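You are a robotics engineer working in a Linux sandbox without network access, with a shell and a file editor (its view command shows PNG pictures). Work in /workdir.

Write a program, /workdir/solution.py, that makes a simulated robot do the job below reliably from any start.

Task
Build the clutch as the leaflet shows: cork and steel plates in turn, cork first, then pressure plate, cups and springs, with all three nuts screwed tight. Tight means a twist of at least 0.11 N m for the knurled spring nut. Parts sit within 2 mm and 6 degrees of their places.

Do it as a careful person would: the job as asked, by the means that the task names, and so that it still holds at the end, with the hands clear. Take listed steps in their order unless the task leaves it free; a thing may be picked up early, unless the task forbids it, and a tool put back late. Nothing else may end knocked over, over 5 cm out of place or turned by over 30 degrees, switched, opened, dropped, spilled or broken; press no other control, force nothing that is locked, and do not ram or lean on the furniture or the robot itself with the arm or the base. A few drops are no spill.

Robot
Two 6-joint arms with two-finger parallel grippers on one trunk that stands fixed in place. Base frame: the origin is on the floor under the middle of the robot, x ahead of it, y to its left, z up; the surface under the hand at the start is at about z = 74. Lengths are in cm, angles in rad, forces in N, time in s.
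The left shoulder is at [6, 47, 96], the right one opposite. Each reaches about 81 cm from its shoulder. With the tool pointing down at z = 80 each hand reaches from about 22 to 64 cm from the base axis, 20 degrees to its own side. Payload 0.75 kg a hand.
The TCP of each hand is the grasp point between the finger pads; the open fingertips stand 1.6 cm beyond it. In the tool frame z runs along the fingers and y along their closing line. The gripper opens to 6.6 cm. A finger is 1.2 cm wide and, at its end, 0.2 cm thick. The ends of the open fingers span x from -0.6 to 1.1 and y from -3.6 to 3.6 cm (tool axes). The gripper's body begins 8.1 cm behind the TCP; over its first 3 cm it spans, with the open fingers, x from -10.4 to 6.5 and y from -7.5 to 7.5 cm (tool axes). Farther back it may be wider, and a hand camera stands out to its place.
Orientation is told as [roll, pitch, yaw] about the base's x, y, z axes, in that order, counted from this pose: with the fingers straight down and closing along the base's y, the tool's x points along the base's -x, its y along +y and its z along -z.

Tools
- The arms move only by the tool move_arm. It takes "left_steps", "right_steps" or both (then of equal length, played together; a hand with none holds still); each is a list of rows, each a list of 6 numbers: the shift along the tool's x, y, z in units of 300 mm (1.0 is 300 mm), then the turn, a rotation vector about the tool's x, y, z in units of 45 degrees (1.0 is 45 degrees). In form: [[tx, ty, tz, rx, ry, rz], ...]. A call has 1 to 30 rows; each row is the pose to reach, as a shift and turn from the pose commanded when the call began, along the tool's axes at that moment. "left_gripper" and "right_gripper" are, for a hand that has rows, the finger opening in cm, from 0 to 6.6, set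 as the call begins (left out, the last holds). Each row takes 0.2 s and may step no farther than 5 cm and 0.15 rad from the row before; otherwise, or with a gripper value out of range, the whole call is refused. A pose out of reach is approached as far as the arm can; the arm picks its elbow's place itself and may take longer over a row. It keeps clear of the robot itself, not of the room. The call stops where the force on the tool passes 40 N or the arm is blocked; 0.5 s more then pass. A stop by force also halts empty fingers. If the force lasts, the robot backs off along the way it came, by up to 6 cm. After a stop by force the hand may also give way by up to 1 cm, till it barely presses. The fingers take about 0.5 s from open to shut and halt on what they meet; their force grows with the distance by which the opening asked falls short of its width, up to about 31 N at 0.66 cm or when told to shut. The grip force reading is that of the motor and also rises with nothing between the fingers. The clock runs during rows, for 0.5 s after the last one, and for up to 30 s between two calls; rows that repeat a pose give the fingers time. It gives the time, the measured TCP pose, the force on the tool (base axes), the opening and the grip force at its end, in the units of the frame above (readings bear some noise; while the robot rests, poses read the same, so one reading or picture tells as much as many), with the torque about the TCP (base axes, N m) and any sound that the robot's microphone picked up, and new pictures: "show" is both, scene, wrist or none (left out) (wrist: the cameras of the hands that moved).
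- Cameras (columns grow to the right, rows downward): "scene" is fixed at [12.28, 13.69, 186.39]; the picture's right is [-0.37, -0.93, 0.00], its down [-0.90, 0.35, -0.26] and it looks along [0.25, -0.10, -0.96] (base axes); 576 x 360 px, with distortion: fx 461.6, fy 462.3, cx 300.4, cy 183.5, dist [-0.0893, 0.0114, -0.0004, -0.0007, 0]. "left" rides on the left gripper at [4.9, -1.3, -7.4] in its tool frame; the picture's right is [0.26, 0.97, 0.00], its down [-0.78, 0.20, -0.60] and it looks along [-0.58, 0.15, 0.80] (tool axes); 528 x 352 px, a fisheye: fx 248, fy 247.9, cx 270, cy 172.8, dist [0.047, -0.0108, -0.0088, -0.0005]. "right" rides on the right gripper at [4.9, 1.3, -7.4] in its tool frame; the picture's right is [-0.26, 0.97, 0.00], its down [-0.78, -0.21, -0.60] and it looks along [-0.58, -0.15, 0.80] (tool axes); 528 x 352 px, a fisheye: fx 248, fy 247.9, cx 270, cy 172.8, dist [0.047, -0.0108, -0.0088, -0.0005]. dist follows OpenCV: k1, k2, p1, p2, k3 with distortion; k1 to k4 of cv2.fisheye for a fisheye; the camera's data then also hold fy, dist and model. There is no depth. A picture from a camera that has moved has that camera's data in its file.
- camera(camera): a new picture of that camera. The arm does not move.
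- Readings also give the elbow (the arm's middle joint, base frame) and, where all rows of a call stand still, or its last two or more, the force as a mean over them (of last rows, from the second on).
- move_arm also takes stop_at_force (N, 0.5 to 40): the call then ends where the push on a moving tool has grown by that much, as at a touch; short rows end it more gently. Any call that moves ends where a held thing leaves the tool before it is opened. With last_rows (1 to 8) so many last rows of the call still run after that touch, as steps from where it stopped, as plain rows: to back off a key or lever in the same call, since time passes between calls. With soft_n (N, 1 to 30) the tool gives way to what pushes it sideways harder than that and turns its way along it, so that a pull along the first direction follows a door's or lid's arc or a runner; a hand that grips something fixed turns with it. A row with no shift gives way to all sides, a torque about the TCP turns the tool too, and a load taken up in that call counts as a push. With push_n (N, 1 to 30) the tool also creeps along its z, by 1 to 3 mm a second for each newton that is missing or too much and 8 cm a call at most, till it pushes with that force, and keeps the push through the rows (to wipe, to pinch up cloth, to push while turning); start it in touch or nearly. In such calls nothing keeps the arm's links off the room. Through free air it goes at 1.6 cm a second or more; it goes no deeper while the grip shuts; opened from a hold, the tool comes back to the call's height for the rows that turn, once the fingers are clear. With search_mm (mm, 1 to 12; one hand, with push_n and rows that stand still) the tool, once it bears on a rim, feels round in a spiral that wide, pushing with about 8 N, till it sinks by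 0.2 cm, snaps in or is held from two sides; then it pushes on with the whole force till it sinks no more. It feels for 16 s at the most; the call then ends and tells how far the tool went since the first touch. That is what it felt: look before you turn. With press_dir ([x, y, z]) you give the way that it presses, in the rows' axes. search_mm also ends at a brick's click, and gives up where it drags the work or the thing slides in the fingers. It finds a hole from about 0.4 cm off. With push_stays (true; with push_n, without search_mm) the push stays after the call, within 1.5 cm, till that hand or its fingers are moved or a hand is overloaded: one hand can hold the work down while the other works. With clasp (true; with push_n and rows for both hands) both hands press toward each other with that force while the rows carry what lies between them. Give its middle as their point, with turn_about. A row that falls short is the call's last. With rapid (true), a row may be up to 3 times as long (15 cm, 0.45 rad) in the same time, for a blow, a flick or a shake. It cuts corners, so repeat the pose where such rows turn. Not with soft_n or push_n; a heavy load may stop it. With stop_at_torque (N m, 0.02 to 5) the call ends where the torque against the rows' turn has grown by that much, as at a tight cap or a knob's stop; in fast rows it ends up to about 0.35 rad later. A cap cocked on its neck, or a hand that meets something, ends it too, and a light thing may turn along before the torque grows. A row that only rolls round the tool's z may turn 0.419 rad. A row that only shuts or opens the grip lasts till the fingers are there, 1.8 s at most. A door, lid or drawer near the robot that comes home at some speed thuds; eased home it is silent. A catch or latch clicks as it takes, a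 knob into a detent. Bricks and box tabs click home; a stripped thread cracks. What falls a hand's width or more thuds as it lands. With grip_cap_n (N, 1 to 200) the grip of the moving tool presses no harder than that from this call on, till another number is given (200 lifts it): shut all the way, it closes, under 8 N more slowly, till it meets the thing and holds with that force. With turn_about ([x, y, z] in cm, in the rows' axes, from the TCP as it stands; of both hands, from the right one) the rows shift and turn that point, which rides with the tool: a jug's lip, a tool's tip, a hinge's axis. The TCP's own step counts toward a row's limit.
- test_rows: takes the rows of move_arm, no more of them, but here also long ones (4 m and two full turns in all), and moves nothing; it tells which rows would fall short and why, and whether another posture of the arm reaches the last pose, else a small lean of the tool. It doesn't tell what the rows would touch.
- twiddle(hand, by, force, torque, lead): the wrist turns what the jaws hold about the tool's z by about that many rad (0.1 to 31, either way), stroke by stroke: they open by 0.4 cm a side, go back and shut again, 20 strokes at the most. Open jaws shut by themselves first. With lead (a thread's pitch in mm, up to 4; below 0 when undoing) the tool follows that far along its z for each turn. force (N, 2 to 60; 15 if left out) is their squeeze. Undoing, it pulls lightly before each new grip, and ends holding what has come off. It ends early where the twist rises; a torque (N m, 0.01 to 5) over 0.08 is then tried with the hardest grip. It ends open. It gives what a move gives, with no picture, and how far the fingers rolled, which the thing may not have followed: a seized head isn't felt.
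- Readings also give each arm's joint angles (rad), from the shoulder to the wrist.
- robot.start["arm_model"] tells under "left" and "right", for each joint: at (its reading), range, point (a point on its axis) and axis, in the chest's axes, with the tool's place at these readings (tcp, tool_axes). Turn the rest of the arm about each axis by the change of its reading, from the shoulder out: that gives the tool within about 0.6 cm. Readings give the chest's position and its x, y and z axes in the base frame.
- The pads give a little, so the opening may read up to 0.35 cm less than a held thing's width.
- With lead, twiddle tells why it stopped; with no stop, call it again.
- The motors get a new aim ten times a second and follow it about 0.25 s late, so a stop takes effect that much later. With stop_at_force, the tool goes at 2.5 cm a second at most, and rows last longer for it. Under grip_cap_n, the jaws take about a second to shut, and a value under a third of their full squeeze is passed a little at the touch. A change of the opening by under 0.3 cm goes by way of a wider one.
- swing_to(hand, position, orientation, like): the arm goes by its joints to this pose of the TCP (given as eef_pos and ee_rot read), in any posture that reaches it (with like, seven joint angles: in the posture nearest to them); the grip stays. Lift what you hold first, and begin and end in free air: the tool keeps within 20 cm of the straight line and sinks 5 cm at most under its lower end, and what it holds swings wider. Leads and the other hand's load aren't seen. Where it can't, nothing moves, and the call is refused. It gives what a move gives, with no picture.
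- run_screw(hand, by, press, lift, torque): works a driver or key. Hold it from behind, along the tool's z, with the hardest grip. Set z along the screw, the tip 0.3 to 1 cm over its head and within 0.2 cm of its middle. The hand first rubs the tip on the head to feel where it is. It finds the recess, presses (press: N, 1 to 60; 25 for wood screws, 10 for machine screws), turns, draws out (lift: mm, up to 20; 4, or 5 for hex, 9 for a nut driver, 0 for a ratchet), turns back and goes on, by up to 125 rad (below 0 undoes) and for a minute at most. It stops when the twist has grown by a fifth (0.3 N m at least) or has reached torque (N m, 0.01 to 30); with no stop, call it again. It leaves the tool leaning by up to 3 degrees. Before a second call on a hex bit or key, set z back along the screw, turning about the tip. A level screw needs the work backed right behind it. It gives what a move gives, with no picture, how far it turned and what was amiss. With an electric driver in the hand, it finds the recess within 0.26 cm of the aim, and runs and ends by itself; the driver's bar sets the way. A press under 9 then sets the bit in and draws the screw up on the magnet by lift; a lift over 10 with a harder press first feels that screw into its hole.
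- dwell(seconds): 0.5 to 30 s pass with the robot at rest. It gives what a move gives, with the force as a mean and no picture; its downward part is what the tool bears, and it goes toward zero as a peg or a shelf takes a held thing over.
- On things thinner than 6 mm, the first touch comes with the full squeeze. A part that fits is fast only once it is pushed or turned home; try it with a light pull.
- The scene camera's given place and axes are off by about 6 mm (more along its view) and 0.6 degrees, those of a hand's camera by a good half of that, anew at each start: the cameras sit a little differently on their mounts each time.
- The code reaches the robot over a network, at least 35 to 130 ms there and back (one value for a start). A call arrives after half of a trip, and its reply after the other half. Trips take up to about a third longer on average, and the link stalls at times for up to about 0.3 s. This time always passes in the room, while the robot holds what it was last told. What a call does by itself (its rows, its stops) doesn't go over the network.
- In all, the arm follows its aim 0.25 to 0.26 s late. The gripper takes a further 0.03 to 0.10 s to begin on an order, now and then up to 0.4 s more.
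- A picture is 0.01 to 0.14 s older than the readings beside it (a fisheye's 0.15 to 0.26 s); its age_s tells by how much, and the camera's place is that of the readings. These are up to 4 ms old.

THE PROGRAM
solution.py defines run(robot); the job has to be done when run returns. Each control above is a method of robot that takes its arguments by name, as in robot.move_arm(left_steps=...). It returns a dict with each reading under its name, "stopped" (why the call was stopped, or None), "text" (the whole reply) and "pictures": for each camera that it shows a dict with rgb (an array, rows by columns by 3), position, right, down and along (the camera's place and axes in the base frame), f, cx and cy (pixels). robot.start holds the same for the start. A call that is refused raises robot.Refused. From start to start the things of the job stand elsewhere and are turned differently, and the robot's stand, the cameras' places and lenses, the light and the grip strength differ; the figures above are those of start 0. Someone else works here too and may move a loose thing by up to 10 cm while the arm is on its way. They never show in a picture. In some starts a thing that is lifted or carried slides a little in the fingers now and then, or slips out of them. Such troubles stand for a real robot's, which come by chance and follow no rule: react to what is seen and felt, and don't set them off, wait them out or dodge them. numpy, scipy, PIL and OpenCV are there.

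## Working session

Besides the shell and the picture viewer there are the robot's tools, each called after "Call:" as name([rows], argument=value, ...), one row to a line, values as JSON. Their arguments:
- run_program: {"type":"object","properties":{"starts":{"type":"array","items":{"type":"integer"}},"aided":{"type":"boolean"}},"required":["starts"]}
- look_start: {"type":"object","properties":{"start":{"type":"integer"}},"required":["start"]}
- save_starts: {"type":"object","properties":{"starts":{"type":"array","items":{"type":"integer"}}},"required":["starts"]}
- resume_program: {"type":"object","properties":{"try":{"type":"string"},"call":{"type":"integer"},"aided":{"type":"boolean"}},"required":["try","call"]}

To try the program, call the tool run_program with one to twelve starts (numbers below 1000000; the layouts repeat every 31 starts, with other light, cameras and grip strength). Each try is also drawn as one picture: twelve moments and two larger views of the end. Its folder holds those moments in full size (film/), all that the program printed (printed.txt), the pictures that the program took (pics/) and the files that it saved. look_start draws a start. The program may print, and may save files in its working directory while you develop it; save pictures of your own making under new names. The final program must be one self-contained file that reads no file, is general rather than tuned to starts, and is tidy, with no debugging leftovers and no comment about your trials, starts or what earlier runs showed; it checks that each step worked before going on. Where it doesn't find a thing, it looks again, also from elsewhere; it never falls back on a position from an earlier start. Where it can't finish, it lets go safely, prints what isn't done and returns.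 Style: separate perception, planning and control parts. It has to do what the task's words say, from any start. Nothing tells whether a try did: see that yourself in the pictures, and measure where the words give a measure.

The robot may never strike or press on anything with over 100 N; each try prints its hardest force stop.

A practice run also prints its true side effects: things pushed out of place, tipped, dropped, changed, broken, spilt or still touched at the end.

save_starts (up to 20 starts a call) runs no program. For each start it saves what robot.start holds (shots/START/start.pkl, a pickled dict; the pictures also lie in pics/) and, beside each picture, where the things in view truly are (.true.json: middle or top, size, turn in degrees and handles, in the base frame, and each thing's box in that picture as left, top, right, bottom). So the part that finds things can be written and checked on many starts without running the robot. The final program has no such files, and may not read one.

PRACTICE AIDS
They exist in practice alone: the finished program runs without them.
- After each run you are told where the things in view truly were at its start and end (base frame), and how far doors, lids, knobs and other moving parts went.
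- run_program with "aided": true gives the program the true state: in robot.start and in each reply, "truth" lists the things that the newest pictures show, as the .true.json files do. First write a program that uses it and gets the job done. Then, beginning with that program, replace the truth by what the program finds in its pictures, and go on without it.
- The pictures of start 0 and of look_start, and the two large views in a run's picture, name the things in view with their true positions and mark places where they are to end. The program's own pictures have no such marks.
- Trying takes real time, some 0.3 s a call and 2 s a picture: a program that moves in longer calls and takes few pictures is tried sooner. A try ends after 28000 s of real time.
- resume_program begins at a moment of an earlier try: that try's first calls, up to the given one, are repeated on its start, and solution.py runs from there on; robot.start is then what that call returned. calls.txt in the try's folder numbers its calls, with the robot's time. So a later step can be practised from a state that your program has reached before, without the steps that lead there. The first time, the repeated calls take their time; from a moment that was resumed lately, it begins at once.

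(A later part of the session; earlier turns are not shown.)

```bash
cd /workdir && cat src/k_arm.py src/l_work.py
```

```text
# --------------------------------------------------------------------------
# Control: one arm
# --------------------------------------------------------------------------

class Arm:
    """Moves one hand to true poses.

    A joint follows its aim only once that lies beyond the joint's friction (PLAY) and its
    sag, so the aims are led by that much; `slack` is where each aim lies within the play.
    """

    PLAY = np.array([2.5, 5.0, 5.0, 1.5, 1.5, 4.0]) * 1e-3
    LOADED_PLAY = np.array([0.0, 0.011, 0.0, 0.0, 0.0, 0.0])
    LIGHT = np.array([0, 0, 0, 1, 1, 1])
    SAG = np.array([-0.022, -0.02, 0.0])
    ROW_SHIFT, ROW_TURN, MOST_ROWS = 4.0, 0.13, 30
    HAUL_LEAD, BLOCKING_FORCE = 0.003, 12.0

    def __init__(self, robot, hand, calibration):
        self.robot, self.hand, self.calibration = robot, hand, calibration
        self.linkage = calibration.linkage[hand]
        self.slack, self.lag = np.zeros(6), np.zeros(6)
        self.read(robot.start)

    def read(self, reply):
        self.joints = self.linkage.joints(read_tool(reply, self.hand))
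        self.gap, self.squeeze = reply[self.hand + "_finger_gap"], reply[self.hand + "_finger_force"]
        self.force, self.torque = (np.array(reply[self.hand + name]) for name in ("_contact_force", "_wrist_torque"))
        self.reply = reply

    def tool(self):
        return self.calibration.tool(self.hand, self.joints)

    def joints_for(self, tool):
        return self.calibration.joints(self.hand, tool, 0.15)

    def holds(self, width):
        """Whether something of about this width keeps the shut fingers apart."""
        return max(width - 0.8, 0.5) < self.gap < width + 0.4

    def play(self, joints):
        return self.PLAY + self.LOADED_PLAY * self.linkage.levers(joints)[0]

    def aim(self, joints, slack):
        aim = joints + slack
        aim[Calibration.SAGGING] += self.SAG * self.linkage.levers(joints)
        return aim

    def aims(self, path):
        """The poses to command for passing through joint readings, and the readings and slack at the end."""
        slack, before = self.slack * self.LIGHT, self.joints
        poses = [self.linkage.forward(self.aim(self.joints, self.slack))]
        for joints in path:
            moving = np.abs(joints - before) > 4e-4
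            slack = np.where(moving, self.play(joints) * np.sign(joints - before), slack)
            before = np.where(moving, joints, before)
            last, following = poses[-1], self.linkage.forward(self.aim(before, slack))
            step = step_between(last, following)
            count = 1 + int(max(np.linalg.norm(step[:3]) / 4.9, np.linalg.norm(step[3:]) / 0.147))
            poses += [blend(last, following, (k + 1) / count) for k in range(count)]
        return poses, before, slack

    def send(self, steps, gap=None, **options):
        """Plays steps from the commanded pose, in cm and rad along the tool's axes."""
        rows = [list(np.r_[step[:3] / 30, step[3:] / (np.pi / 4)]) for step in np.array(steps, float)]
        if gap is not None:
            options[self.hand + "_gripper"] = float(np.clip(gap, 0, 6.6))
        try:
            self.read(self.robot.move_arm(**{self.hand + "_steps": rows}, **options))
        except self.robot.Refused as refusal:
            raise Setback("a move was refused: %s" % refusal) from refusal

    def follow(self, path, gap=None, rest=0, **options):
        """Passes through joint readings, one a row, and stays at the last for `rest` more rows."""
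        poses, joints, slack = self.aims(path)
        if len(poses) - 1 + rest > self.MOST_ROWS:
            part = min(len(path) * 2 // 3, self.MOST_ROWS - 4)
            self.follow(path[:part], gap, **{**options, "show": "none"})
            return self.follow(path[part:], None, rest, **options)
        before, play = self.joints, self.play(joints)
        self.send([step_between(poses[0], aim) for aim in poses[1:] + poses[-1:] * rest], gap, **options)
        self.lag = slack + joints - self.joints
        driven = (np.abs(slack) > 0.9 * play) & (np.abs(self.joints - before) > 1.5e-3)
        self.slack = np.clip(self.lag, -play, play)
        self.slack += 0.6 * driven * (slack - self.slack)
        self.heed_stop()

    def heed_block(self):
        """Notes that the last move fell short because the hand met something."""
        self.slack = self.lag

    def heed_stop(self):
        """A stop puts the aims where the joints are; any but the asked one on torque is a setback."""
        if self.reply["stopped"]:
            self.slack = self.joints - self.aim(self.joints, 0)
            if "left the tool" in self.reply["stopped"]:
                raise Slip("a part slipped out of the fingers")
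            if "torque grew" not in self.reply["stopped"]:
                raise Setback(self.reply["stopped"])

    def roll(self, angle, pivot, stride=0.4, **options):
        """Turns the wrist alone, about a line along the fingers; this shakes the other joints to their aims."""
        count = 1 + int(abs(angle) / stride)
        self.send([np.r_[0, 0, 0, 0, 0, angle * (k + 1) / count] for k in range(count)],
                  turn_about=[float(pivot[0]), float(pivot[1]), 0.0], **options)
        self.slack = self.slack * np.exp(-(angle / 3) ** 2)
        self.slack[5] = np.sign(angle) * self.PLAY[5]
        self.heed_stop()

    def swivel(self, angle, pivot, press=0.0, **options):
        """Turns the hand slowly clockwise about the vertical through a riding point, aiming lower by `press`."""
        shares, tool = np.linspace(0, 1, 2 + int(abs(angle) / 0.07))[1:], raised(self.tool(), -press)
        self.follow([self.joints_for(swivelled(tool, pivot, share * angle)) for share in shares], **options)

    def stir(self, tool, point, shifts, radii):
        """Circles a riding point about its place by the wrist, while the arm takes that place through shifts."""
        start, path = raised(self.tool(), self.miss(tool, point)[2]), []
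        for k, (shift, radius) in enumerate(zip(shifts, radii)):
            goal = shifted(tool, shift + radius * heading(k))
            path.append(self.nudged(self.joints_for(shifted(start, shift)), goal, point))
        self.follow(path)
        self.heed_block()

    def rows_for(self, start, end, stride):
        step = step_between(start, end)
        return 1 + int(max(np.linalg.norm(step[:3]) / stride, np.linalg.norm(step[3:]) / self.ROW_TURN))

    def glide(self, tool, stride=2.0, **options):
        """Goes straight to a pose."""
        start = self.tool()
        count = self.rows_for(start, tool, stride)
        self.follow([self.joints_for(blend(start, tool, (k + 1) / count)) for k in range(count)], **options)

    def travel(self, waypoints, **options):
        """Goes through joint readings, easing in and out."""
        corners = np.array([self.joints] + list(waypoints))
        fine = np.concatenate([np.linspace(a, b, 20, endpoint=False) for a, b in zip(corners, corners[1:])]
                              + [corners[-1:]])
        tools = [self.linkage.forward(joints) for joints in fine]
        steps = np.array([step_between(a, b) for a, b in zip(tools, tools[1:])])
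        costs = np.maximum(np.linalg.norm(steps[:, :3], axis=1) / self.ROW_SHIFT,
                           np.linalg.norm(steps[:, 3:], axis=1) / self.ROW_TURN) + 1e-9
        progress = np.r_[0, np.cumsum(costs)]
        count = int(progress[-1] + 3)
        pace = np.minimum(np.minimum(np.arange(count), np.arange(count)[::-1]) * 0.35 + 0.3, 1.0)
        marks = np.cumsum(pace) / pace.sum() * progress[-1]
        self.follow(np.array([np.interp(marks, progress, column) for column in fine.T]).T, **options)

    def miss(self, tool, point):
        """How far a point riding with the tool is from where a pose would put it, and the turn about the vertical."""
        return self.miss_at(self.joints, tool, point)

    def miss_at(self, joints, tool, point):
        now = self.calibration.tool(self.hand, joints)
        return np.r_[apply(tool, point) - apply(now, point), turn_vector(tool[:3, :3] @ now[:3, :3].T)[2]]

    def nudged(self, joints, tool, point):
        """Joint readings with the wrist so changed that a riding point is over its place."""
        joints = joints.copy()
        for _ in range(2):
            true = joints + self.calibration.offsets(self.hand, joints)
            axes, pivots = (rows[3:] for rows in self.linkage.axes(true))
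            answer = np.c_[np.cross(axes, apply(tool, point) - pivots)[:, :2], axes[:, 2]].T
            joints[3:] += np.linalg.solve(answer, self.miss_at(joints, tool, point)[[0, 1, 3]])
        return joints

    def edge(self, tool, point, stride=1.0, **options):
        """Brings a riding point to its place: the height by the arm, the rest by the wrist, which has little play."""
        rise = self.miss(tool, point)[2]
        at_height = self.joints_for(raised(self.tool(), rise)) if abs(rise) > 0.12 else self.joints
        joints = self.nudged(at_height, tool, point)
        count = 1 + int(max(abs(rise) / stride, np.abs(joints - self.joints).max() / self.ROW_TURN))
        self.follow(np.linspace(self.joints, joints, count + 1)[1:], **options)
        note('    edge %.2f' % rise, self.miss(tool, point))

    def descend(self, tool, point):
        """Lowers a riding point to its place in ever shorter steps; tells whether nothing stopped it short."""
        shortfall, surplus, blocked = 0.0, np.zeros(6), False
        for _ in range(5):
            left = -self.miss(tool, point)[2]
            if left < 0.13 or blocked:
                break
            aim = raised(tool, min(0.25 * left, 0.35) * (left > 0.2))
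            self.edge(aim, point, 0.4)
            shortfall += max(-self.miss(aim, point)[2], 0)
            surplus += self.lag - self.slack
            blocked = shortfall > 0.7 or self.force[2] > self.BLOCKING_FORCE
        if blocked:
            self.slack = self.slack + surplus
        return self.miss(tool, point)[2] > -0.3

    def haul(self, shift):
        """Draws the basket along by aiming ever farther beyond it, mostly with the first joint; then eases off."""
        start, way, length, aimed = self.tool(), unit(shift), np.linalg.norm(shift), 0.0
        lead = np.r_[self.HAUL_LEAD * np.cross(start[:3, 3] - self.linkage.shoulder, way)[2], np.zeros(5)]
        for _ in range(8):
            done = (self.tool() - start)[:3, 3] @ way
            note('haul %.2f of %.2f' % (done, aimed), (self.tool() - start)[:3, 3], lead[0], self.reply[self.hand + '_contact_force'], self.gap)
            if done > length - 0.3 or aimed > done + 3:
                break
            marks = np.linspace(aimed, aimed + min(length - done, 1.5), 7)[1:]
            self.follow([self.joints_for(shifted(start, mark * way)) + min(mark, 1) * lead for mark in marks], rest=1)
            self.heed_block()
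            aimed = marks[-1]
        self.glide(shifted(self.tool(), -0.1 * way), rest=2)

    def alight(self, tool, point, within):
        """Comes down to a pose in free air, from above again if it sank too far."""
        for _ in range(3):
            self.descend(tool, point)
            self.settle(tool, point, 0.1, 2)
            if self.miss(tool, point)[2] < within:
                return
            self.edge(raised(tool, 0.1), point, 0.4)

    def settle(self, tool, point, within=0.07, tries=4):
        """Corrects the hand till the readings put a riding point over its place."""
        for _ in range(tries):
            miss = self.miss(tool, point)
            if np.hypot(miss[0], miss[1]) < within and abs(miss[3]) < 0.012:
                return
            self.edge(raised(tool, -miss[2]), point)

    def grip(self, gap, **options):
        self.follow([self.joints], gap, rest=2, **options)

    def shot(self):
        """The picture of the last reply."""
        return Shot(self.hand, self.joints, self.gap, self.reply["pictures"][self.hand])


# --------------------------------------------------------------------------
# Control: looking, picking up and putting down
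# --------------------------------------------------------------------------

SEE = {"rest": 2, "show": "wrist"}


class Load:
    """A part in a hand, its pose in the tool's frame, and the pose from which it was taken."""

    def __init__(self, part, hold, held, origin):
        self.part, self.hold, self.held, self.origin = part, hold, held, origin
        self.shape = part.shape

    def points(self):
        return apply(self.held, self.shape.extent())

    def foot(self):
        """The middle of the part's underside, in the tool's frame."""
        return apply(self.held, self.shape.bottom * UP)

    def true_hold(self):
        return self.hold._replace(tool=inverse(self.held))


class Worker:
    """Handles the loose parts, with one arm at a time."""

    def __init__(self, robot):
        self.scene = Scene(robot.start)
        self.space = Space(self.scene)
        self.planner = Planner(self.scene, self.space)
        self.arms = {hand: Arm(robot, hand, self.scene.calibration) for hand in SIDES}
        self.arm, self.load = self.arms["left"], None
        self.parked = set()

    def park(self, hand):
        if hand not in self.parked:
            self.arm = self.arms[hand]
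            self.go(pose(DOWNWARD, (32, 50 * SIDES[hand], 100)))
            self.parked.add(hand)

    def use(self, hand):
        """Makes a hand the working one, with the other out of its way."""
        for other in set(SIDES) - {hand}:
            self.park(other)
        self.arm = self.arms[hand]
        self.parked.discard(hand)

    def go(self, tool, **options):
        arm = self.arm
        points = [HAND_BODY, finger_points(max(arm.gap, options.get("gap") or 0))[::3]]
        points += [self.load.points()] if self.load else []
        arm.travel(self.space.route(arm.hand, arm.joints, arm.joints_for(tool), np.concatenate(points)), **options)

    def rise(self, height=Planner.HOVER):
        self.arm.glide(raised(self.arm.tool(), height), 1.5, **SEE)

    def picture(self):
        return self.scene.calibration.picture(self.arm.shot())

    def look(self, target, distance, spin=0.0, slant=0.0, facing=UP, hands=SIDES):
        """Takes a picture of a point with the hand that sees it best; gives None if none does."""
        views = []
        for hand in hands:
            cost, tool = self.space.view(hand, np.asarray(target, float), distance, spin, slant, facing)
            views.append((cost + 0.25 * (hand != self.arm.hand), hand, tool))
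        _, hand, tool = min(views, key=first)
        if tool is None:
            return None
        self.use(hand)
        self.go(tool, gap=6.6, **SEE)
        return self.picture()

    def sight(self, part, reach):
        """Finds a loose part anew in the newest picture, and gives the change of its pose."""
        place = self.scene.refit(self.picture(), part, reach)
        if place is None:
            self.scene.lose(part)
            raise Setback("the %s is not where it was" % part.shape.name)
        change, part.pose = place @ inverse(part.pose), place
        return change

    def pick(self, part, move):
        self.use(move.hand)
        arm, hold = self.arm, move.hold
        tool = self.planner.attempt = move.grasp @ hold.tool
        self.go(raised(tool, Planner.HOVER), gap=max(hold.width + ROOM, 4.0), **SEE)
        tool = self.sight(part, 1.2) @ tool
        arm.glide(raised(tool, 2.0), 1.0, **SEE)
        tool = self.sight(part, 0.4) @ tool
        arm.edge(raised(tool, 1.1), hold.pinch, gap=hold.width + ROOM + 0.3)
        arm.settle(tool, hold.pinch, 0.2)
        if self.space.finger_gaps(apply(tool, Fingertips(hold.width + ROOM).ends()), part).min() > 0.1:
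            arm.alight(tool, hold.pinch, 0.17 if isinstance(part.shape, Plate) else 0.3)
        else:
            arm.alight(raised(tool, 0.6), hold.pinch, 0.2)
            arm.descend(tool, hold.pinch)
        arm.grip(0)
        note('gap', arm.gap, 'of', hold.width, arm.miss(tool, hold.pinch))
        if abs(arm.gap - hold.width + 0.12) > 0.35:
            arm.grip(max(arm.gap, hold.width) + ROOM)
            self.planner.shun_attempt(3)
            self.scene.lose(part)
            raise Setback("the fingers missed the %s" % part.shape.name)
        held = inverse(arm.tool()) @ tool @ inverse(hold.tool)
        held[1, 3] -= apply(held, apply(hold.tool, hold.pinch))[1]
        self.load = Load(part, hold, held, tool @ inverse(hold.tool))
        self.scene.parts.remove(part)
        self.lift(part)
        self.check_load(firm=False)

    def lift(self, part):
        """Raises a part just gripped: out from under the basket's gear first, and over the studs if need be."""
        scene, foot = self.scene, apply(part.pose, part.shape.extent())[:, 2].min()
        overlap = scene.under_gear(part.shape, part.pose) + 0.6
        if overlap > 0:
            outward = unit((part.pose - scene.basket.pose)[:3, 3] * (1, 1, 0))
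            self.arm.glide(shifted(self.arm.tool(), overlap * outward + 0.5 * UP), 0.5)
        self.rise(max(Planner.HOVER, (TABLE + Basket.stud_top + 1 - foot) * scene.is_on_basket(part)))

    def check_load(self, firm=True):
        """Finds how the part lies in the fingers now, and gives the picture."""
        load, tool, picture = self.load, self.arm.tool(), self.picture()
        if not self.arm.holds(load.hold.width):
            raise Setback("the %s slipped out" % load.shape.name)
        fit = self.scene.refit_held(picture, tool, load.shape, load.held, firm)
        note('held', in_tool(load.held, inverse(tool) @ fit.pose), '%.2f %d gap %.2f' % (fit.support, fit.count, self.arm.gap), tell(fit.pose), true_near(load.shape, fit.pose))
        load.held, load.part.pose = inverse(tool) @ fit.pose, fit.pose
        return picture

    def let_go(self):
        """Opens the fingers a little; where they halt on something, the hand rises a little and opens them wider."""
        arm, load, self.load = self.arm, self.load, None
        shut = arm.gap
        for count in range(3):
            with suppress(Setback):
                if count:
                    arm.glide(raised(arm.tool(), 0.25))
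                arm.grip(max(shut, load.hold.width) + load.shape.let_go + 0.35 * count)
            note('opened %.2f from %.2f' % (arm.gap, shut))
            if arm.gap > shut + 0.25:
                return

    def put_down(self, place):
        """Sets the held part down; `place` is its pose there."""
        arm, load = self.arm, self.load
        self.go(raised(place, Planner.HOVER) @ inverse(load.held), **SEE)
        self.check_load()
        arm.glide(raised(place, 1.2) @ inverse(load.held), 1.2)
        tool = raised(place, 0.05) @ inverse(load.held)
        arm.descend(tool, load.foot())
        note('put miss', arm.miss(tool, load.foot()))
        load.part.pose = shifted(place, -arm.miss(tool, load.foot())[:3] * (1, 1, 0))
        self.scene.parts.append(load.part)
        self.let_go()
        self.rise()
        self.sight(load.part, 0.8)

    def drag_basket(self, drag):
        """Draws the basket a little way over the table, by one of its studs."""
        self.use(drag.hand)
        arm, basket = self.arm, self.scene.basket
        held, self.planner.attempt = inverse(drag.tool) @ basket.pose, drag.tool
        self.go(raised(drag.tool, Planner.HOVER), gap=1.6, **SEE)
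        self.sight_basket()
        tool = basket.pose @ inverse(held)
        arm.glide(raised(tool, 2.8), 1.0)
        arm.settle(tool, TIP, 0.15)
        arm.descend(tool, TIP)
        self.scene.basket_lost = True
        try:
            arm.grip(0)
            arm.haul(drag.shift)
        finally:
            basket.pose = shifted(basket.pose, -arm.miss(tool, TIP)[:3] * (1, 1, 0))
            arm.grip(1.6)

    def sight_basket(self):
        """Finds the basket anew in the newest picture."""
        if not self.scene.refit_basket(self.picture()):
            self.scene.basket_lost = True
            raise Setback("the basket is not where it was")

    def withdraw(self):
        """Takes the hand up and away from a step that failed; what it still holds is set down."""
        arm, load = self.arm, self.load
        clear = min(arm.tool()[2, 3] + Planner.HOVER, TABLE + 18)
        for _ in range(2):
            if arm.tool()[2, 3] < clear - 1.5:
                with suppress(Slip):
                    self.rise(clear - arm.tool()[2, 3])
        if load and not arm.holds(load.hold.width):
            self.scene.lose(Thing(load.shape, arm.tool() @ load.held))
            self.load = None
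        if self.load:
            place = self.planner.resting_place(arm.hand, load.true_hold(), load.part)
            self.put_down(load.origin if place is None else place)
```

```bash
cd /workdir && cat src/n_fit.py src/o_nut.py src/p_job.py
```

```text
# --------------------------------------------------------------------------
# Control: putting a part into the basket
# --------------------------------------------------------------------------

class Fitter:
    """Brings the held part to its seat, by what the hand's camera sees of the part and the basket."""

    SPIRAL = np.r_[0, np.linspace(0.2, 0.55, 20), 0.4, 0.3, 0.15, 0, 0]
    OVER_STUDS, OVER_WALL = Basket.stud_top + 0.7, Basket.wall_top + 0.55

    def __init__(self, worker):
        self.worker, self.scene, self.planner = worker, worker.scene, worker.planner

    def over_seat(self, seat, height=None):
        """The tool's pose for letting the held part go, or with the part's lowest point at another height over that."""
        load = self.worker.load
        place = self.planner.release(seat, load.true_hold())
        if height is not None:
            place = raised(place, height - apply(place, load.shape.extent())[:, 2].min())
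        return self.scene.basket.pose @ place @ inverse(load.held)

    def check_aim(self, settled):
        load = self.worker.load
        seen = self.scene.refit_basket(self.worker.check_load(), [load.part], settled)
        note('  in basket', tell(inverse(self.scene.basket.pose) @ load.part.pose))
        return seen

    def line_up(self, seat, height, settled, known=True):
        """Centres the held part at a height; unless the basket's place is `known`, the basket must be seen."""
        arm, load = self.worker.arm, self.worker.load
        arm.edge(self.over_seat(seat, height), load.foot(), rest=1, show="wrist")
        if not self.check_aim(settled) and not known:
            self.scene.basket_lost = True
            raise Setback("the basket is not where it was")
        arm.settle(self.over_seat(seat, height), load.foot(), 0.1, 3)
        note('lined', arm.miss(self.over_seat(seat, height), load.foot()))

    def bring(self, seat):
        """Brings the held part to just over the studs, and gives its seat in the turn in which it is to go down."""
        worker = self.worker
        turned = self.planner.in_basket(worker.arm.hand, worker.load.true_hold(), seat)[1]
        if turned is None:
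            raise Setback("the %s does not fit in as it is held" % seat.shape.name)
        self.planner.attempt = self.over_seat(turned, 12.0)
        worker.go(self.over_seat(turned, 12.0), **SEE)
        seen = self.check_aim(False)
        worker.arm.glide(self.over_seat(turned, 10.2), 1.0)
        self.line_up(turned, self.OVER_STUDS, False, seen)
        return turned

    def back_off(self, seat, above):
        """Lifts a held part that did not go in, and aims it anew."""
        self.worker.arm.glide(self.over_seat(seat, above + 1.0), 0.7, **SEE)
        self.worker.check_load(firm=False)
        inside = above < self.OVER_STUDS
        self.line_up(seat, above, inside, inside)

    def feel_in(self, tool):
        """Presses the held part lightly on what it has met, and moves it in a spiral about its place."""
        arm, foot = self.worker.arm, self.worker.load.foot()
        arm.stir(tool, foot, [(-arm.miss(tool, foot)[2] - 0.6) * UP] * len(self.SPIRAL), self.SPIRAL)
        note('felt in', arm.miss(tool, foot))

    def work_down(self, seat, above, height=None):
        """Lowers the held part past an edge, on which it may catch."""
        arm, load = self.worker.arm, self.worker.load
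        for count in range(4):
            if count:
                self.back_off(seat, above)
            tool = self.over_seat(seat, height)
            if not arm.descend(tool, load.foot()):
                self.feel_in(tool)
                if not arm.descend(tool, load.foot()):
                    continue
            note('lowered', arm.miss(tool, load.foot()))
            return
        raise Setback("the %s does not go down" % load.shape.name)

    def insert(self, seat):
        seat = self.bring(seat)
        if isinstance(seat.shape, Sleeve):
            self.work_down(seat, self.OVER_STUDS, self.OVER_WALL + 0.1)
        self.line_up(seat, self.OVER_WALL, True)
        self.work_down(seat, self.OVER_WALL)
        if isinstance(seat.shape, SteelPlate):
            self.hook(self.over_seat(seat))
        self.leave(Planner.HOVER)

    def hook(self, tool):
        """Draws the dipped side of a held steel plate against the hub, which gives the other side room to fall."""
        arm, load = self.worker.arm, self.worker.load
        outward = unit((apply(tool, load.hold.pinch) - apply(tool, load.foot())) * (1, 1, 0))
        arm.edge(shifted(tool, 0.38 * outward - arm.miss(tool, load.hold.pinch)[2] * UP), load.hold.pinch, rest=1)
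        note('hooked', arm.miss(tool, load.hold.pinch), outward)

    def leave(self, height):
        """Lets the held part go in the basket."""
        self.scene.seat_unchecked = True
        self.worker.let_go()
        self.worker.rise(height)

    def find_in_seat(self, seat, picture):
        """The pose in the basket of the part at a seat, or None if it is not seen; and whether it sits right."""
        scene = self.scene
        if not picture:
            return None, False
        scene.refit_basket(picture, [Thing(seat.shape, scene.basket.pose @ seat.pose)])
        place = scene.seat_fit(picture, seat)
        if place is None:
            note('LAID', seat.shape.name, 'not seen')
            return None, False
        hang = place[2, 3] - seat.pose[2, 3] + 0.75 * seat.shape.size * np.sin(lean_of(place))
        note('LAID', seat.shape.name, 'hang %.2f' % hang, tell(place), 'want', tell(seat.pose), true_near(seat.shape, scene.basket.pose @ place), true_near(Basket, scene.basket.pose))
        return place, hang < seat.shape.most_hang

    def ease_in(self, seat, place, depth):
        """Sets the shut fingers on the highest side of a part that hangs; they sink to a depth, stir it and turn it.

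        On a steel plate they also draw outward, since its inner edge is what hangs on the hub.
        """
        worker, frame, shape = self.worker, self.scene.basket.pose, seat.shape
        radius, drift, circle = (4.1, 0.5, 0.3) if isinstance(shape, SteelPlate) else (shape.touch_radius, 0.0, 0.45)
        bearing = np.arctan2(-place[1, 2], -place[0, 2])
        twist = wrap(yaw_of(seat.pose) - yaw_of(place), 2 * np.pi / shape.symmetry) if shape.symmetry else 0.0
        top = place[:3, 3] + shape.top * isinstance(shape, Sleeve) * UP
        point = top + radius * (heading(bearing) + np.tan(lean_of(place)) * UP)
        hand, tool = self.planner.touch(point)
        worker.use(hand)
        worker.go(raised(tool, Planner.HOVER), gap=0, **SEE)
        self.scene.refit_basket(worker.picture(), [Thing(shape, frame @ place)])
        arm, tool = worker.arm, self.scene.basket.pose @ inverse(frame) @ tool
        arm.glide(raised(tool, 1.6), 1.0)
        arm.descend(raised(tool, 0.4), TIP)
        rows, bearing = np.arange(52), bearing + yaw_of(frame)
        shifts = [(radius + outward) * heading(bearing + angle) - radius * heading(bearing) + height * UP
                  for angle, outward, height in zip(np.interp(rows, (20, 48), (0, 1.2 * twist)),
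                                                    np.interp(rows, (14, 48), (0, drift)),
                                                    np.interp(rows, (0, 24, 51), (0.3, 0.1 - depth, -depth)))]
        arm.stir(tool, TIP, shifts, np.full(len(rows), circle))
        note('eased twist %.0f' % (twist / DEG), arm.miss(tool, TIP))
        worker.rise()

    def check_seat(self, seat, picture):
        """Makes sure that a seat is filled; a part that hangs over it is eased in, or left to be taken again."""
        scene, shape, eased, unseen = self.scene, seat.shape, 0, 0
        if self.find_in_seat(seat, picture)[1]:
            return
        for spin in (0, 1.3, -1.3) * 3:
            place, sits = self.find_in_seat(
                seat, self.worker.look(apply(scene.basket.pose, seat.pose[:3, 3]), shape.close_look, spin, 0.35))
            if sits:
                return
            unseen = unseen + 1 if place is None else 0
            if unseen == 3:
                scene.leads.append(Thing(shape, scene.basket.pose))
                scene.seat_unchecked = False
                raise Setback("no %s is in its place" % shape.name)
            if place is not None:
                part = Thing(shape, scene.basket.pose @ place)
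                if (eased >= 2 or apart(place, seat.pose) > 0.6) and self.planner.grasps(part, part.pose):
                    scene.parts.append(part)
                    scene.seat_unchecked = False
                    raise Setback("the %s hangs over its place" % shape.name)
                self.ease_in(seat, place, min(0.45 + 0.15 * eased, 0.8))
                eased += 1
        raise Impasse("the %s does not sit in its place" % shape.name)


# --------------------------------------------------------------------------
# Control: screwing a nut on
# --------------------------------------------------------------------------

class NutRunner:
    """Starts a nut on its stud, runs it down by long rolls of the wrist and pulls it tight."""

    OPEN, LIFT = 2.6, 1.3
    TIGHT, PULL, AFTER_PULL = 0.112, 0.9, 0.4
    FREE_TURNS, TIGHT_TURNS, MOST_TURNS = 5.9, 7.2, 10

    def __init__(self, fitter):
        self.fitter, self.worker, self.scene, self.planner = fitter, fitter.worker, fitter.scene, fitter.planner
        self.turns = 0.0

    def catch(self, seat):
        """Stirs the held nut onto its stud and turns it; the thread has caught if the nut cannot be lifted then."""
        arm, foot = self.worker.arm, self.worker.load.foot()
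        tool = self.fitter.over_seat(seat, Basket.stud_top - 0.3)
        arm.descend(tool, foot)
        note('nut down', arm.miss(tool, foot))
        self.fitter.feel_in(tool)
        arm.swivel(Planner.FIRST_TURN, foot, 0.5)
        arm.heed_block()
        beside, tool = arm.miss(tool, foot)[2] > 0.75, arm.tool()
        note('nut turned', arm.miss(self.fitter.over_seat(seat, Basket.stud_top), foot), arm.torque)
        try:
            arm.glide(raised(tool, self.LIFT), 0.4, rest=1)
        except Slip:  # The thread holds the nut faster than the fingers did.
            return True
        note('nut lifted', arm.miss(tool, foot))
        if arm.miss(tool, foot)[2] < -0.5 * self.LIFT:
            return False
        arm.heed_block()
        arm.glide(tool)
        return not beside

    def start(self, seat):
        """Gets the held nut onto the thread of its stud."""
        fitter, self.turns = self.fitter, 0.0
        seat = fitter.bring(seat)
        for count in range(5):
            if count:
                fitter.back_off(seat, fitter.OVER_STUDS)
            if self.catch(seat):
                return fitter.leave(3.0)
        self.scene.basket_lost = True
        raise Setback("the nut's thread did not catch")

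    def take_hold(self, seat, sweep, angle):
        """Shuts the fingers on the nut, with the wrist rolled by an angle from the middle of its stroke."""
        worker, arm = self.worker, self.worker.arm

        def goal():
            return rolled(self.planner.nut_grip(arm.hand, seat, sweep), NUT_PINCH, angle)

        if np.linalg.norm(arm.miss(goal(), NUT_PINCH)[:3]) > 1.2:
            worker.go(raised(goal(), 3.0), gap=self.OPEN, **SEE)
        else:
            arm.grip(self.OPEN)
            arm.roll(arm.joints_for(goal())[5] - arm.joints[5], NUT_PINCH, show="wrist")
        note('  back', arm.miss(goal(), NUT_PINCH), true_near(Nut, self.scene.basket.pose @ seat.pose), true_near(Basket, self.scene.basket.pose))
        nut = Thing(seat.shape, self.scene.basket.pose @ seat.pose)
        if not self.scene.refit_basket(worker.picture(), [nut]) and arm.miss(goal(), NUT_PINCH)[2] < -1.2:
            self.scene.basket_lost = True
            raise Setback("the basket is not where it was")
        tool = goal()
        if arm.miss(tool, NUT_PINCH)[2] < -2:
            arm.glide(raised(tool, 1.8), 1.0)
            arm.settle(tool, NUT_PINCH, 0.15, 2)
        elif arm.tool()[:3, 2] @ tool[:3, 2] < np.cos(2.5 * DEG):
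            arm.glide(tool, 1.0)
        for _ in range(2):
            if abs(arm.miss(tool, NUT_PINCH)[2]) > 0.25:
                arm.edge(tool, NUT_PINCH, 0.5)
        arm.settle(tool, NUT_PINCH, 0.12, 2)
        arm.grip(0)
        note('  hold', arm.miss(tool, NUT_PINCH), 'gap', arm.gap, 'lean %.0f' % (180 - lean_of(tool) / DEG))
        if not 1.1 < arm.gap < 1.95:
            raise Setback("the fingers missed the nut on its stud")

    def spin(self, seat, most):
        """One long stroke of the wrist alone; gives its angle."""
        arm = self.worker.arm
        half = min(self.planner.nut_stroke(arm.hand, seat), most / 2)
        self.take_hold(seat, 0.0, -half)
        before = arm.joints[5]
        with suppress(Slip):
            arm.roll(2 * half, NUT_PINCH)
        note('spin %.2f of %.2f' % (arm.joints[5] - before, 2 * half), arm.reply['stopped'], arm.torque, arm.gap)
        return arm.joints[5] - before

    def pull(self, seat):
        """One short stroke truly about the stud, on till the pads slip; tells whether the twist was enough."""
        arm = self.worker.arm
        self.take_hold(seat, -(self.PULL + self.AFTER_PULL) / 2, 0.0)
        tight = False
        with suppress(Slip):
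            arm.swivel(self.PULL, NUT_PINCH, stop_at_torque=self.TIGHT)
            tight = bool(arm.reply["stopped"]) or arm.torque[2] > self.TIGHT
            note('pull', bool(arm.reply['stopped']), arm.torque, arm.gap)
            arm.swivel(self.AFTER_PULL, NUT_PINCH)
            tight = tight or arm.torque[2] > self.TIGHT
            note('after', arm.torque, arm.gap)
        return tight

    def enough_turns(self):
        return self.TIGHT_TURNS + np.interp(self.worker.arm.squeeze, (20, 30), (1.6, 0))

    def tighten(self, seat):
        """Turns a started nut till it was felt to be tight three times; tells whether it was.

        Each stroke in which the pads slip still takes the nut a little farther, so a weak grip gets more of them.
        """
        worker, tight = self.worker, 0
        worker.use(self.planner.nut_hand(seat))
        try:
            while self.turns < self.FREE_TURNS - 0.1:
                self.turns += self.spin(seat, 2 * np.pi * (self.FREE_TURNS - self.turns)) / (2 * np.pi)
                note('turns %.2f' % self.turns)
            while self.turns < (self.enough_turns() if tight >= 3 else self.MOST_TURNS):
                tight = tight + 1 if self.pull(seat) else max(tight - 0.5, 0)
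                self.turns += (self.PULL + self.AFTER_PULL) / (2 * np.pi)
                note('turns %.2f' % self.turns, tight)
        finally:
            worker.arm.grip(self.OPEN)
            worker.rise()
        note('NUT DONE', true_near(Nut, self.scene.basket.pose @ seat.pose), true_near(Basket, self.scene.basket.pose))
        return tight >= 3


# --------------------------------------------------------------------------
# The job
# --------------------------------------------------------------------------

class Job:
    """Fills the seats of the basket one after the other, trying again after a setback."""

    MOST_TRIES, MOST_MOVES = 14, 7

    def __init__(self, robot):
        self.worker = Worker(robot)
        self.scene, self.planner = self.worker.scene, self.worker.planner
        self.surveyor, self.fitter = Surveyor(self.worker), Fitter(self.worker)
        self.runner = NutRunner(self.fitter)
        self.open_seats = seats(Basket())
        self.loose_nuts, self.shifted = 0, []

    def persist(self, step, *arguments):
        """Does a step; after a setback the hand is cleared and what has moved is found again."""
        reason = None
        for _ in range(self.MOST_TRIES):
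            try:
                if reason:
                    self.recover()
                return step(*arguments)
            except Setback as setback:
                note('SETBACK', setback)
                print("Setback:", setback)
                reason = str(setback)
        raise Impasse(reason)

    def recover(self):
        self.planner.shun_attempt()
        self.worker.withdraw()
        if self.scene.basket_lost:
            self.surveyor.find_basket()
        self.surveyor.follow_leads()

    def clear_away(self, part):
        """Moves a part out of the way, and looks for what it may have hidden."""
        move, place = self.planner.aside(part), part.pose
        note('ASIDE', part.shape.name, '%.2f' % move.cost, move.hand)
        if not np.isfinite(move.cost):
            raise Impasse("there is no room for the %s" % part.shape.name)
        self.worker.pick(part, move)
        self.shifted.append(part)
        if isinstance(part.shape, Plate) and self.scene.missing(SteelPlate) > 0:
            self.scene.leads.append(Thing(SteelPlate(), place))
        self.worker.put_down(move.place)
        self.surveyor.follow_leads()

    def make_room(self, part):
        """Shifts what keeps a part from its seat: another part, or else the basket."""
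        blocker = self.planner.in_the_way(part, self.open_seats[0])
        if blocker:
            return self.clear_away(blocker)
        drag = None if self.scene.is_on_basket(part) else self.planner.making_room(part)
        note('MAKE ROOM', drag and (drag.hand, drag.shift))
        if drag is None:
            self.surveyor.distrust(part)
            raise Setback("the %s cannot be taken from where it seems to lie" % part.shape.name)
        before = self.scene.basket.pose
        try:
            self.worker.drag_basket(drag)
        finally:
            self.worker.withdraw()
            self.surveyor.find_basket()
            self.scene.basket_dragged += (self.scene.basket.pose - before)[:3, 3] * (1, 1, 0)

    def uncover_steel(self):
        """Takes the pressure plate off the steel plates, which it may hide."""
        scene = self.scene
        if scene.missing(PressurePlate) > 0:
            self.surveyor.search(PressurePlate())
        for lid in of_kind(scene.parts, PressurePlate):
            if lid not in self.shifted and (scene.missing(SteelPlate) > 0 or any(
                    lid in scene.lying_on(plate) for plate in of_kind(scene.parts, SteelPlate))):
                self.clear_away(lid)

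    def free_parts(self, shape):
        """Parts of a kind that can be taken; if there are none, one is uncovered or searched for."""
        scene = self.scene
        if isinstance(shape, SteelPlate):
            self.uncover_steel()
        for part in list(filter(scene.is_on_basket, scene.parts)):
            if part.shape.name != shape.name:
                self.clear_away(part)
        for _ in range(4):
            known = of_kind(scene.parts, shape)
            free = list(filter(scene.is_on_basket, known)) or [part for part in known if not scene.lying_on(part)]
            if free:
                return free
            if known:
                self.clear_away(scene.lying_on(known[0])[0])
            elif not self.surveyor.search(shape):
                break
        raise Impasse("no %s was found" % shape.name)

    def fetch(self, seat):
        """Gets a part into a hand that can bring it to the seat, setting it down on the way if need be."""
        for _ in range(self.MOST_MOVES):
            plans = [(self.planner.to_seat(part, seat), part) for part in self.free_parts(seat.shape)]
            plan, part = min(plans, key=lambda option: option[0].cost)
            note('MOVE', part.shape.name, '%.2f' % plan.cost, plan.move.hand, plan.move.hold and round(plan.move.hold.lean / DEG), plan.last, tell(part.pose))
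            if not np.isfinite(plan.cost):
                self.make_room(part)
                continue
            self.worker.pick(part, plan.move)
            if plan.last:
                return
            self.worker.put_down(plan.move.place)
        raise Setback("the %s did not get to its seat" % seat.shape.name)

    def mount(self, seat):
        """Brings a part to its seat, unless a try that failed may have left one there, and makes sure of it."""
        is_nut, picture = isinstance(seat.shape, Nut), None
        if not (self.scene.seat_unchecked and self.scene.missing(seat.shape) > 0):
            self.fetch(seat)
            (self.runner.start if is_nut else self.fitter.insert)(seat)
            picture = self.worker.picture()
        self.fitter.check_seat(seat, picture)
        if is_nut and not self.runner.tighten(seat):
            self.loose_nuts += 1

    def fill(self, seat):
        self.persist(self.mount, seat)
        self.scene.basket.shape.mounted.append(Thing(seat.shape, seat.pose))
        self.scene.seat_unchecked = False
        self.open_seats.pop(0)

    def build(self):
        self.persist(self.surveyor.take_stock)
        while self.open_seats:
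            self.fill(self.open_seats[0])

    def finish(self):
        """Leaves both hands empty and clear, and tells what is not done."""
        worker = self.worker
        for _ in range(3):
            try:
                if worker.load:
                    worker.withdraw()
                for hand in sorted(SIDES, key=lambda hand: hand != worker.arm.hand):
                    worker.park(hand)
                break
            except (Setback, Impasse) as trouble:
                print("Setback:", trouble)
        if self.open_seats:
            print("Not put in:", ", ".join(seat.shape.name for seat in self.open_seats))
        if self.loose_nuts:
            print("Not felt to be tight: %d of the nuts" % self.loose_nuts)
        if not self.open_seats and not self.loose_nuts:
            print("The clutch is built, and all three nuts are tight.")


def run(robot):
    job = Job(robot)
    try:
        job.build()
    except Exception as trouble:  # Whatever ends the work, the hands still have to let go and get clear.
        print("Cannot go on:", trouble)
    job.finish()
```

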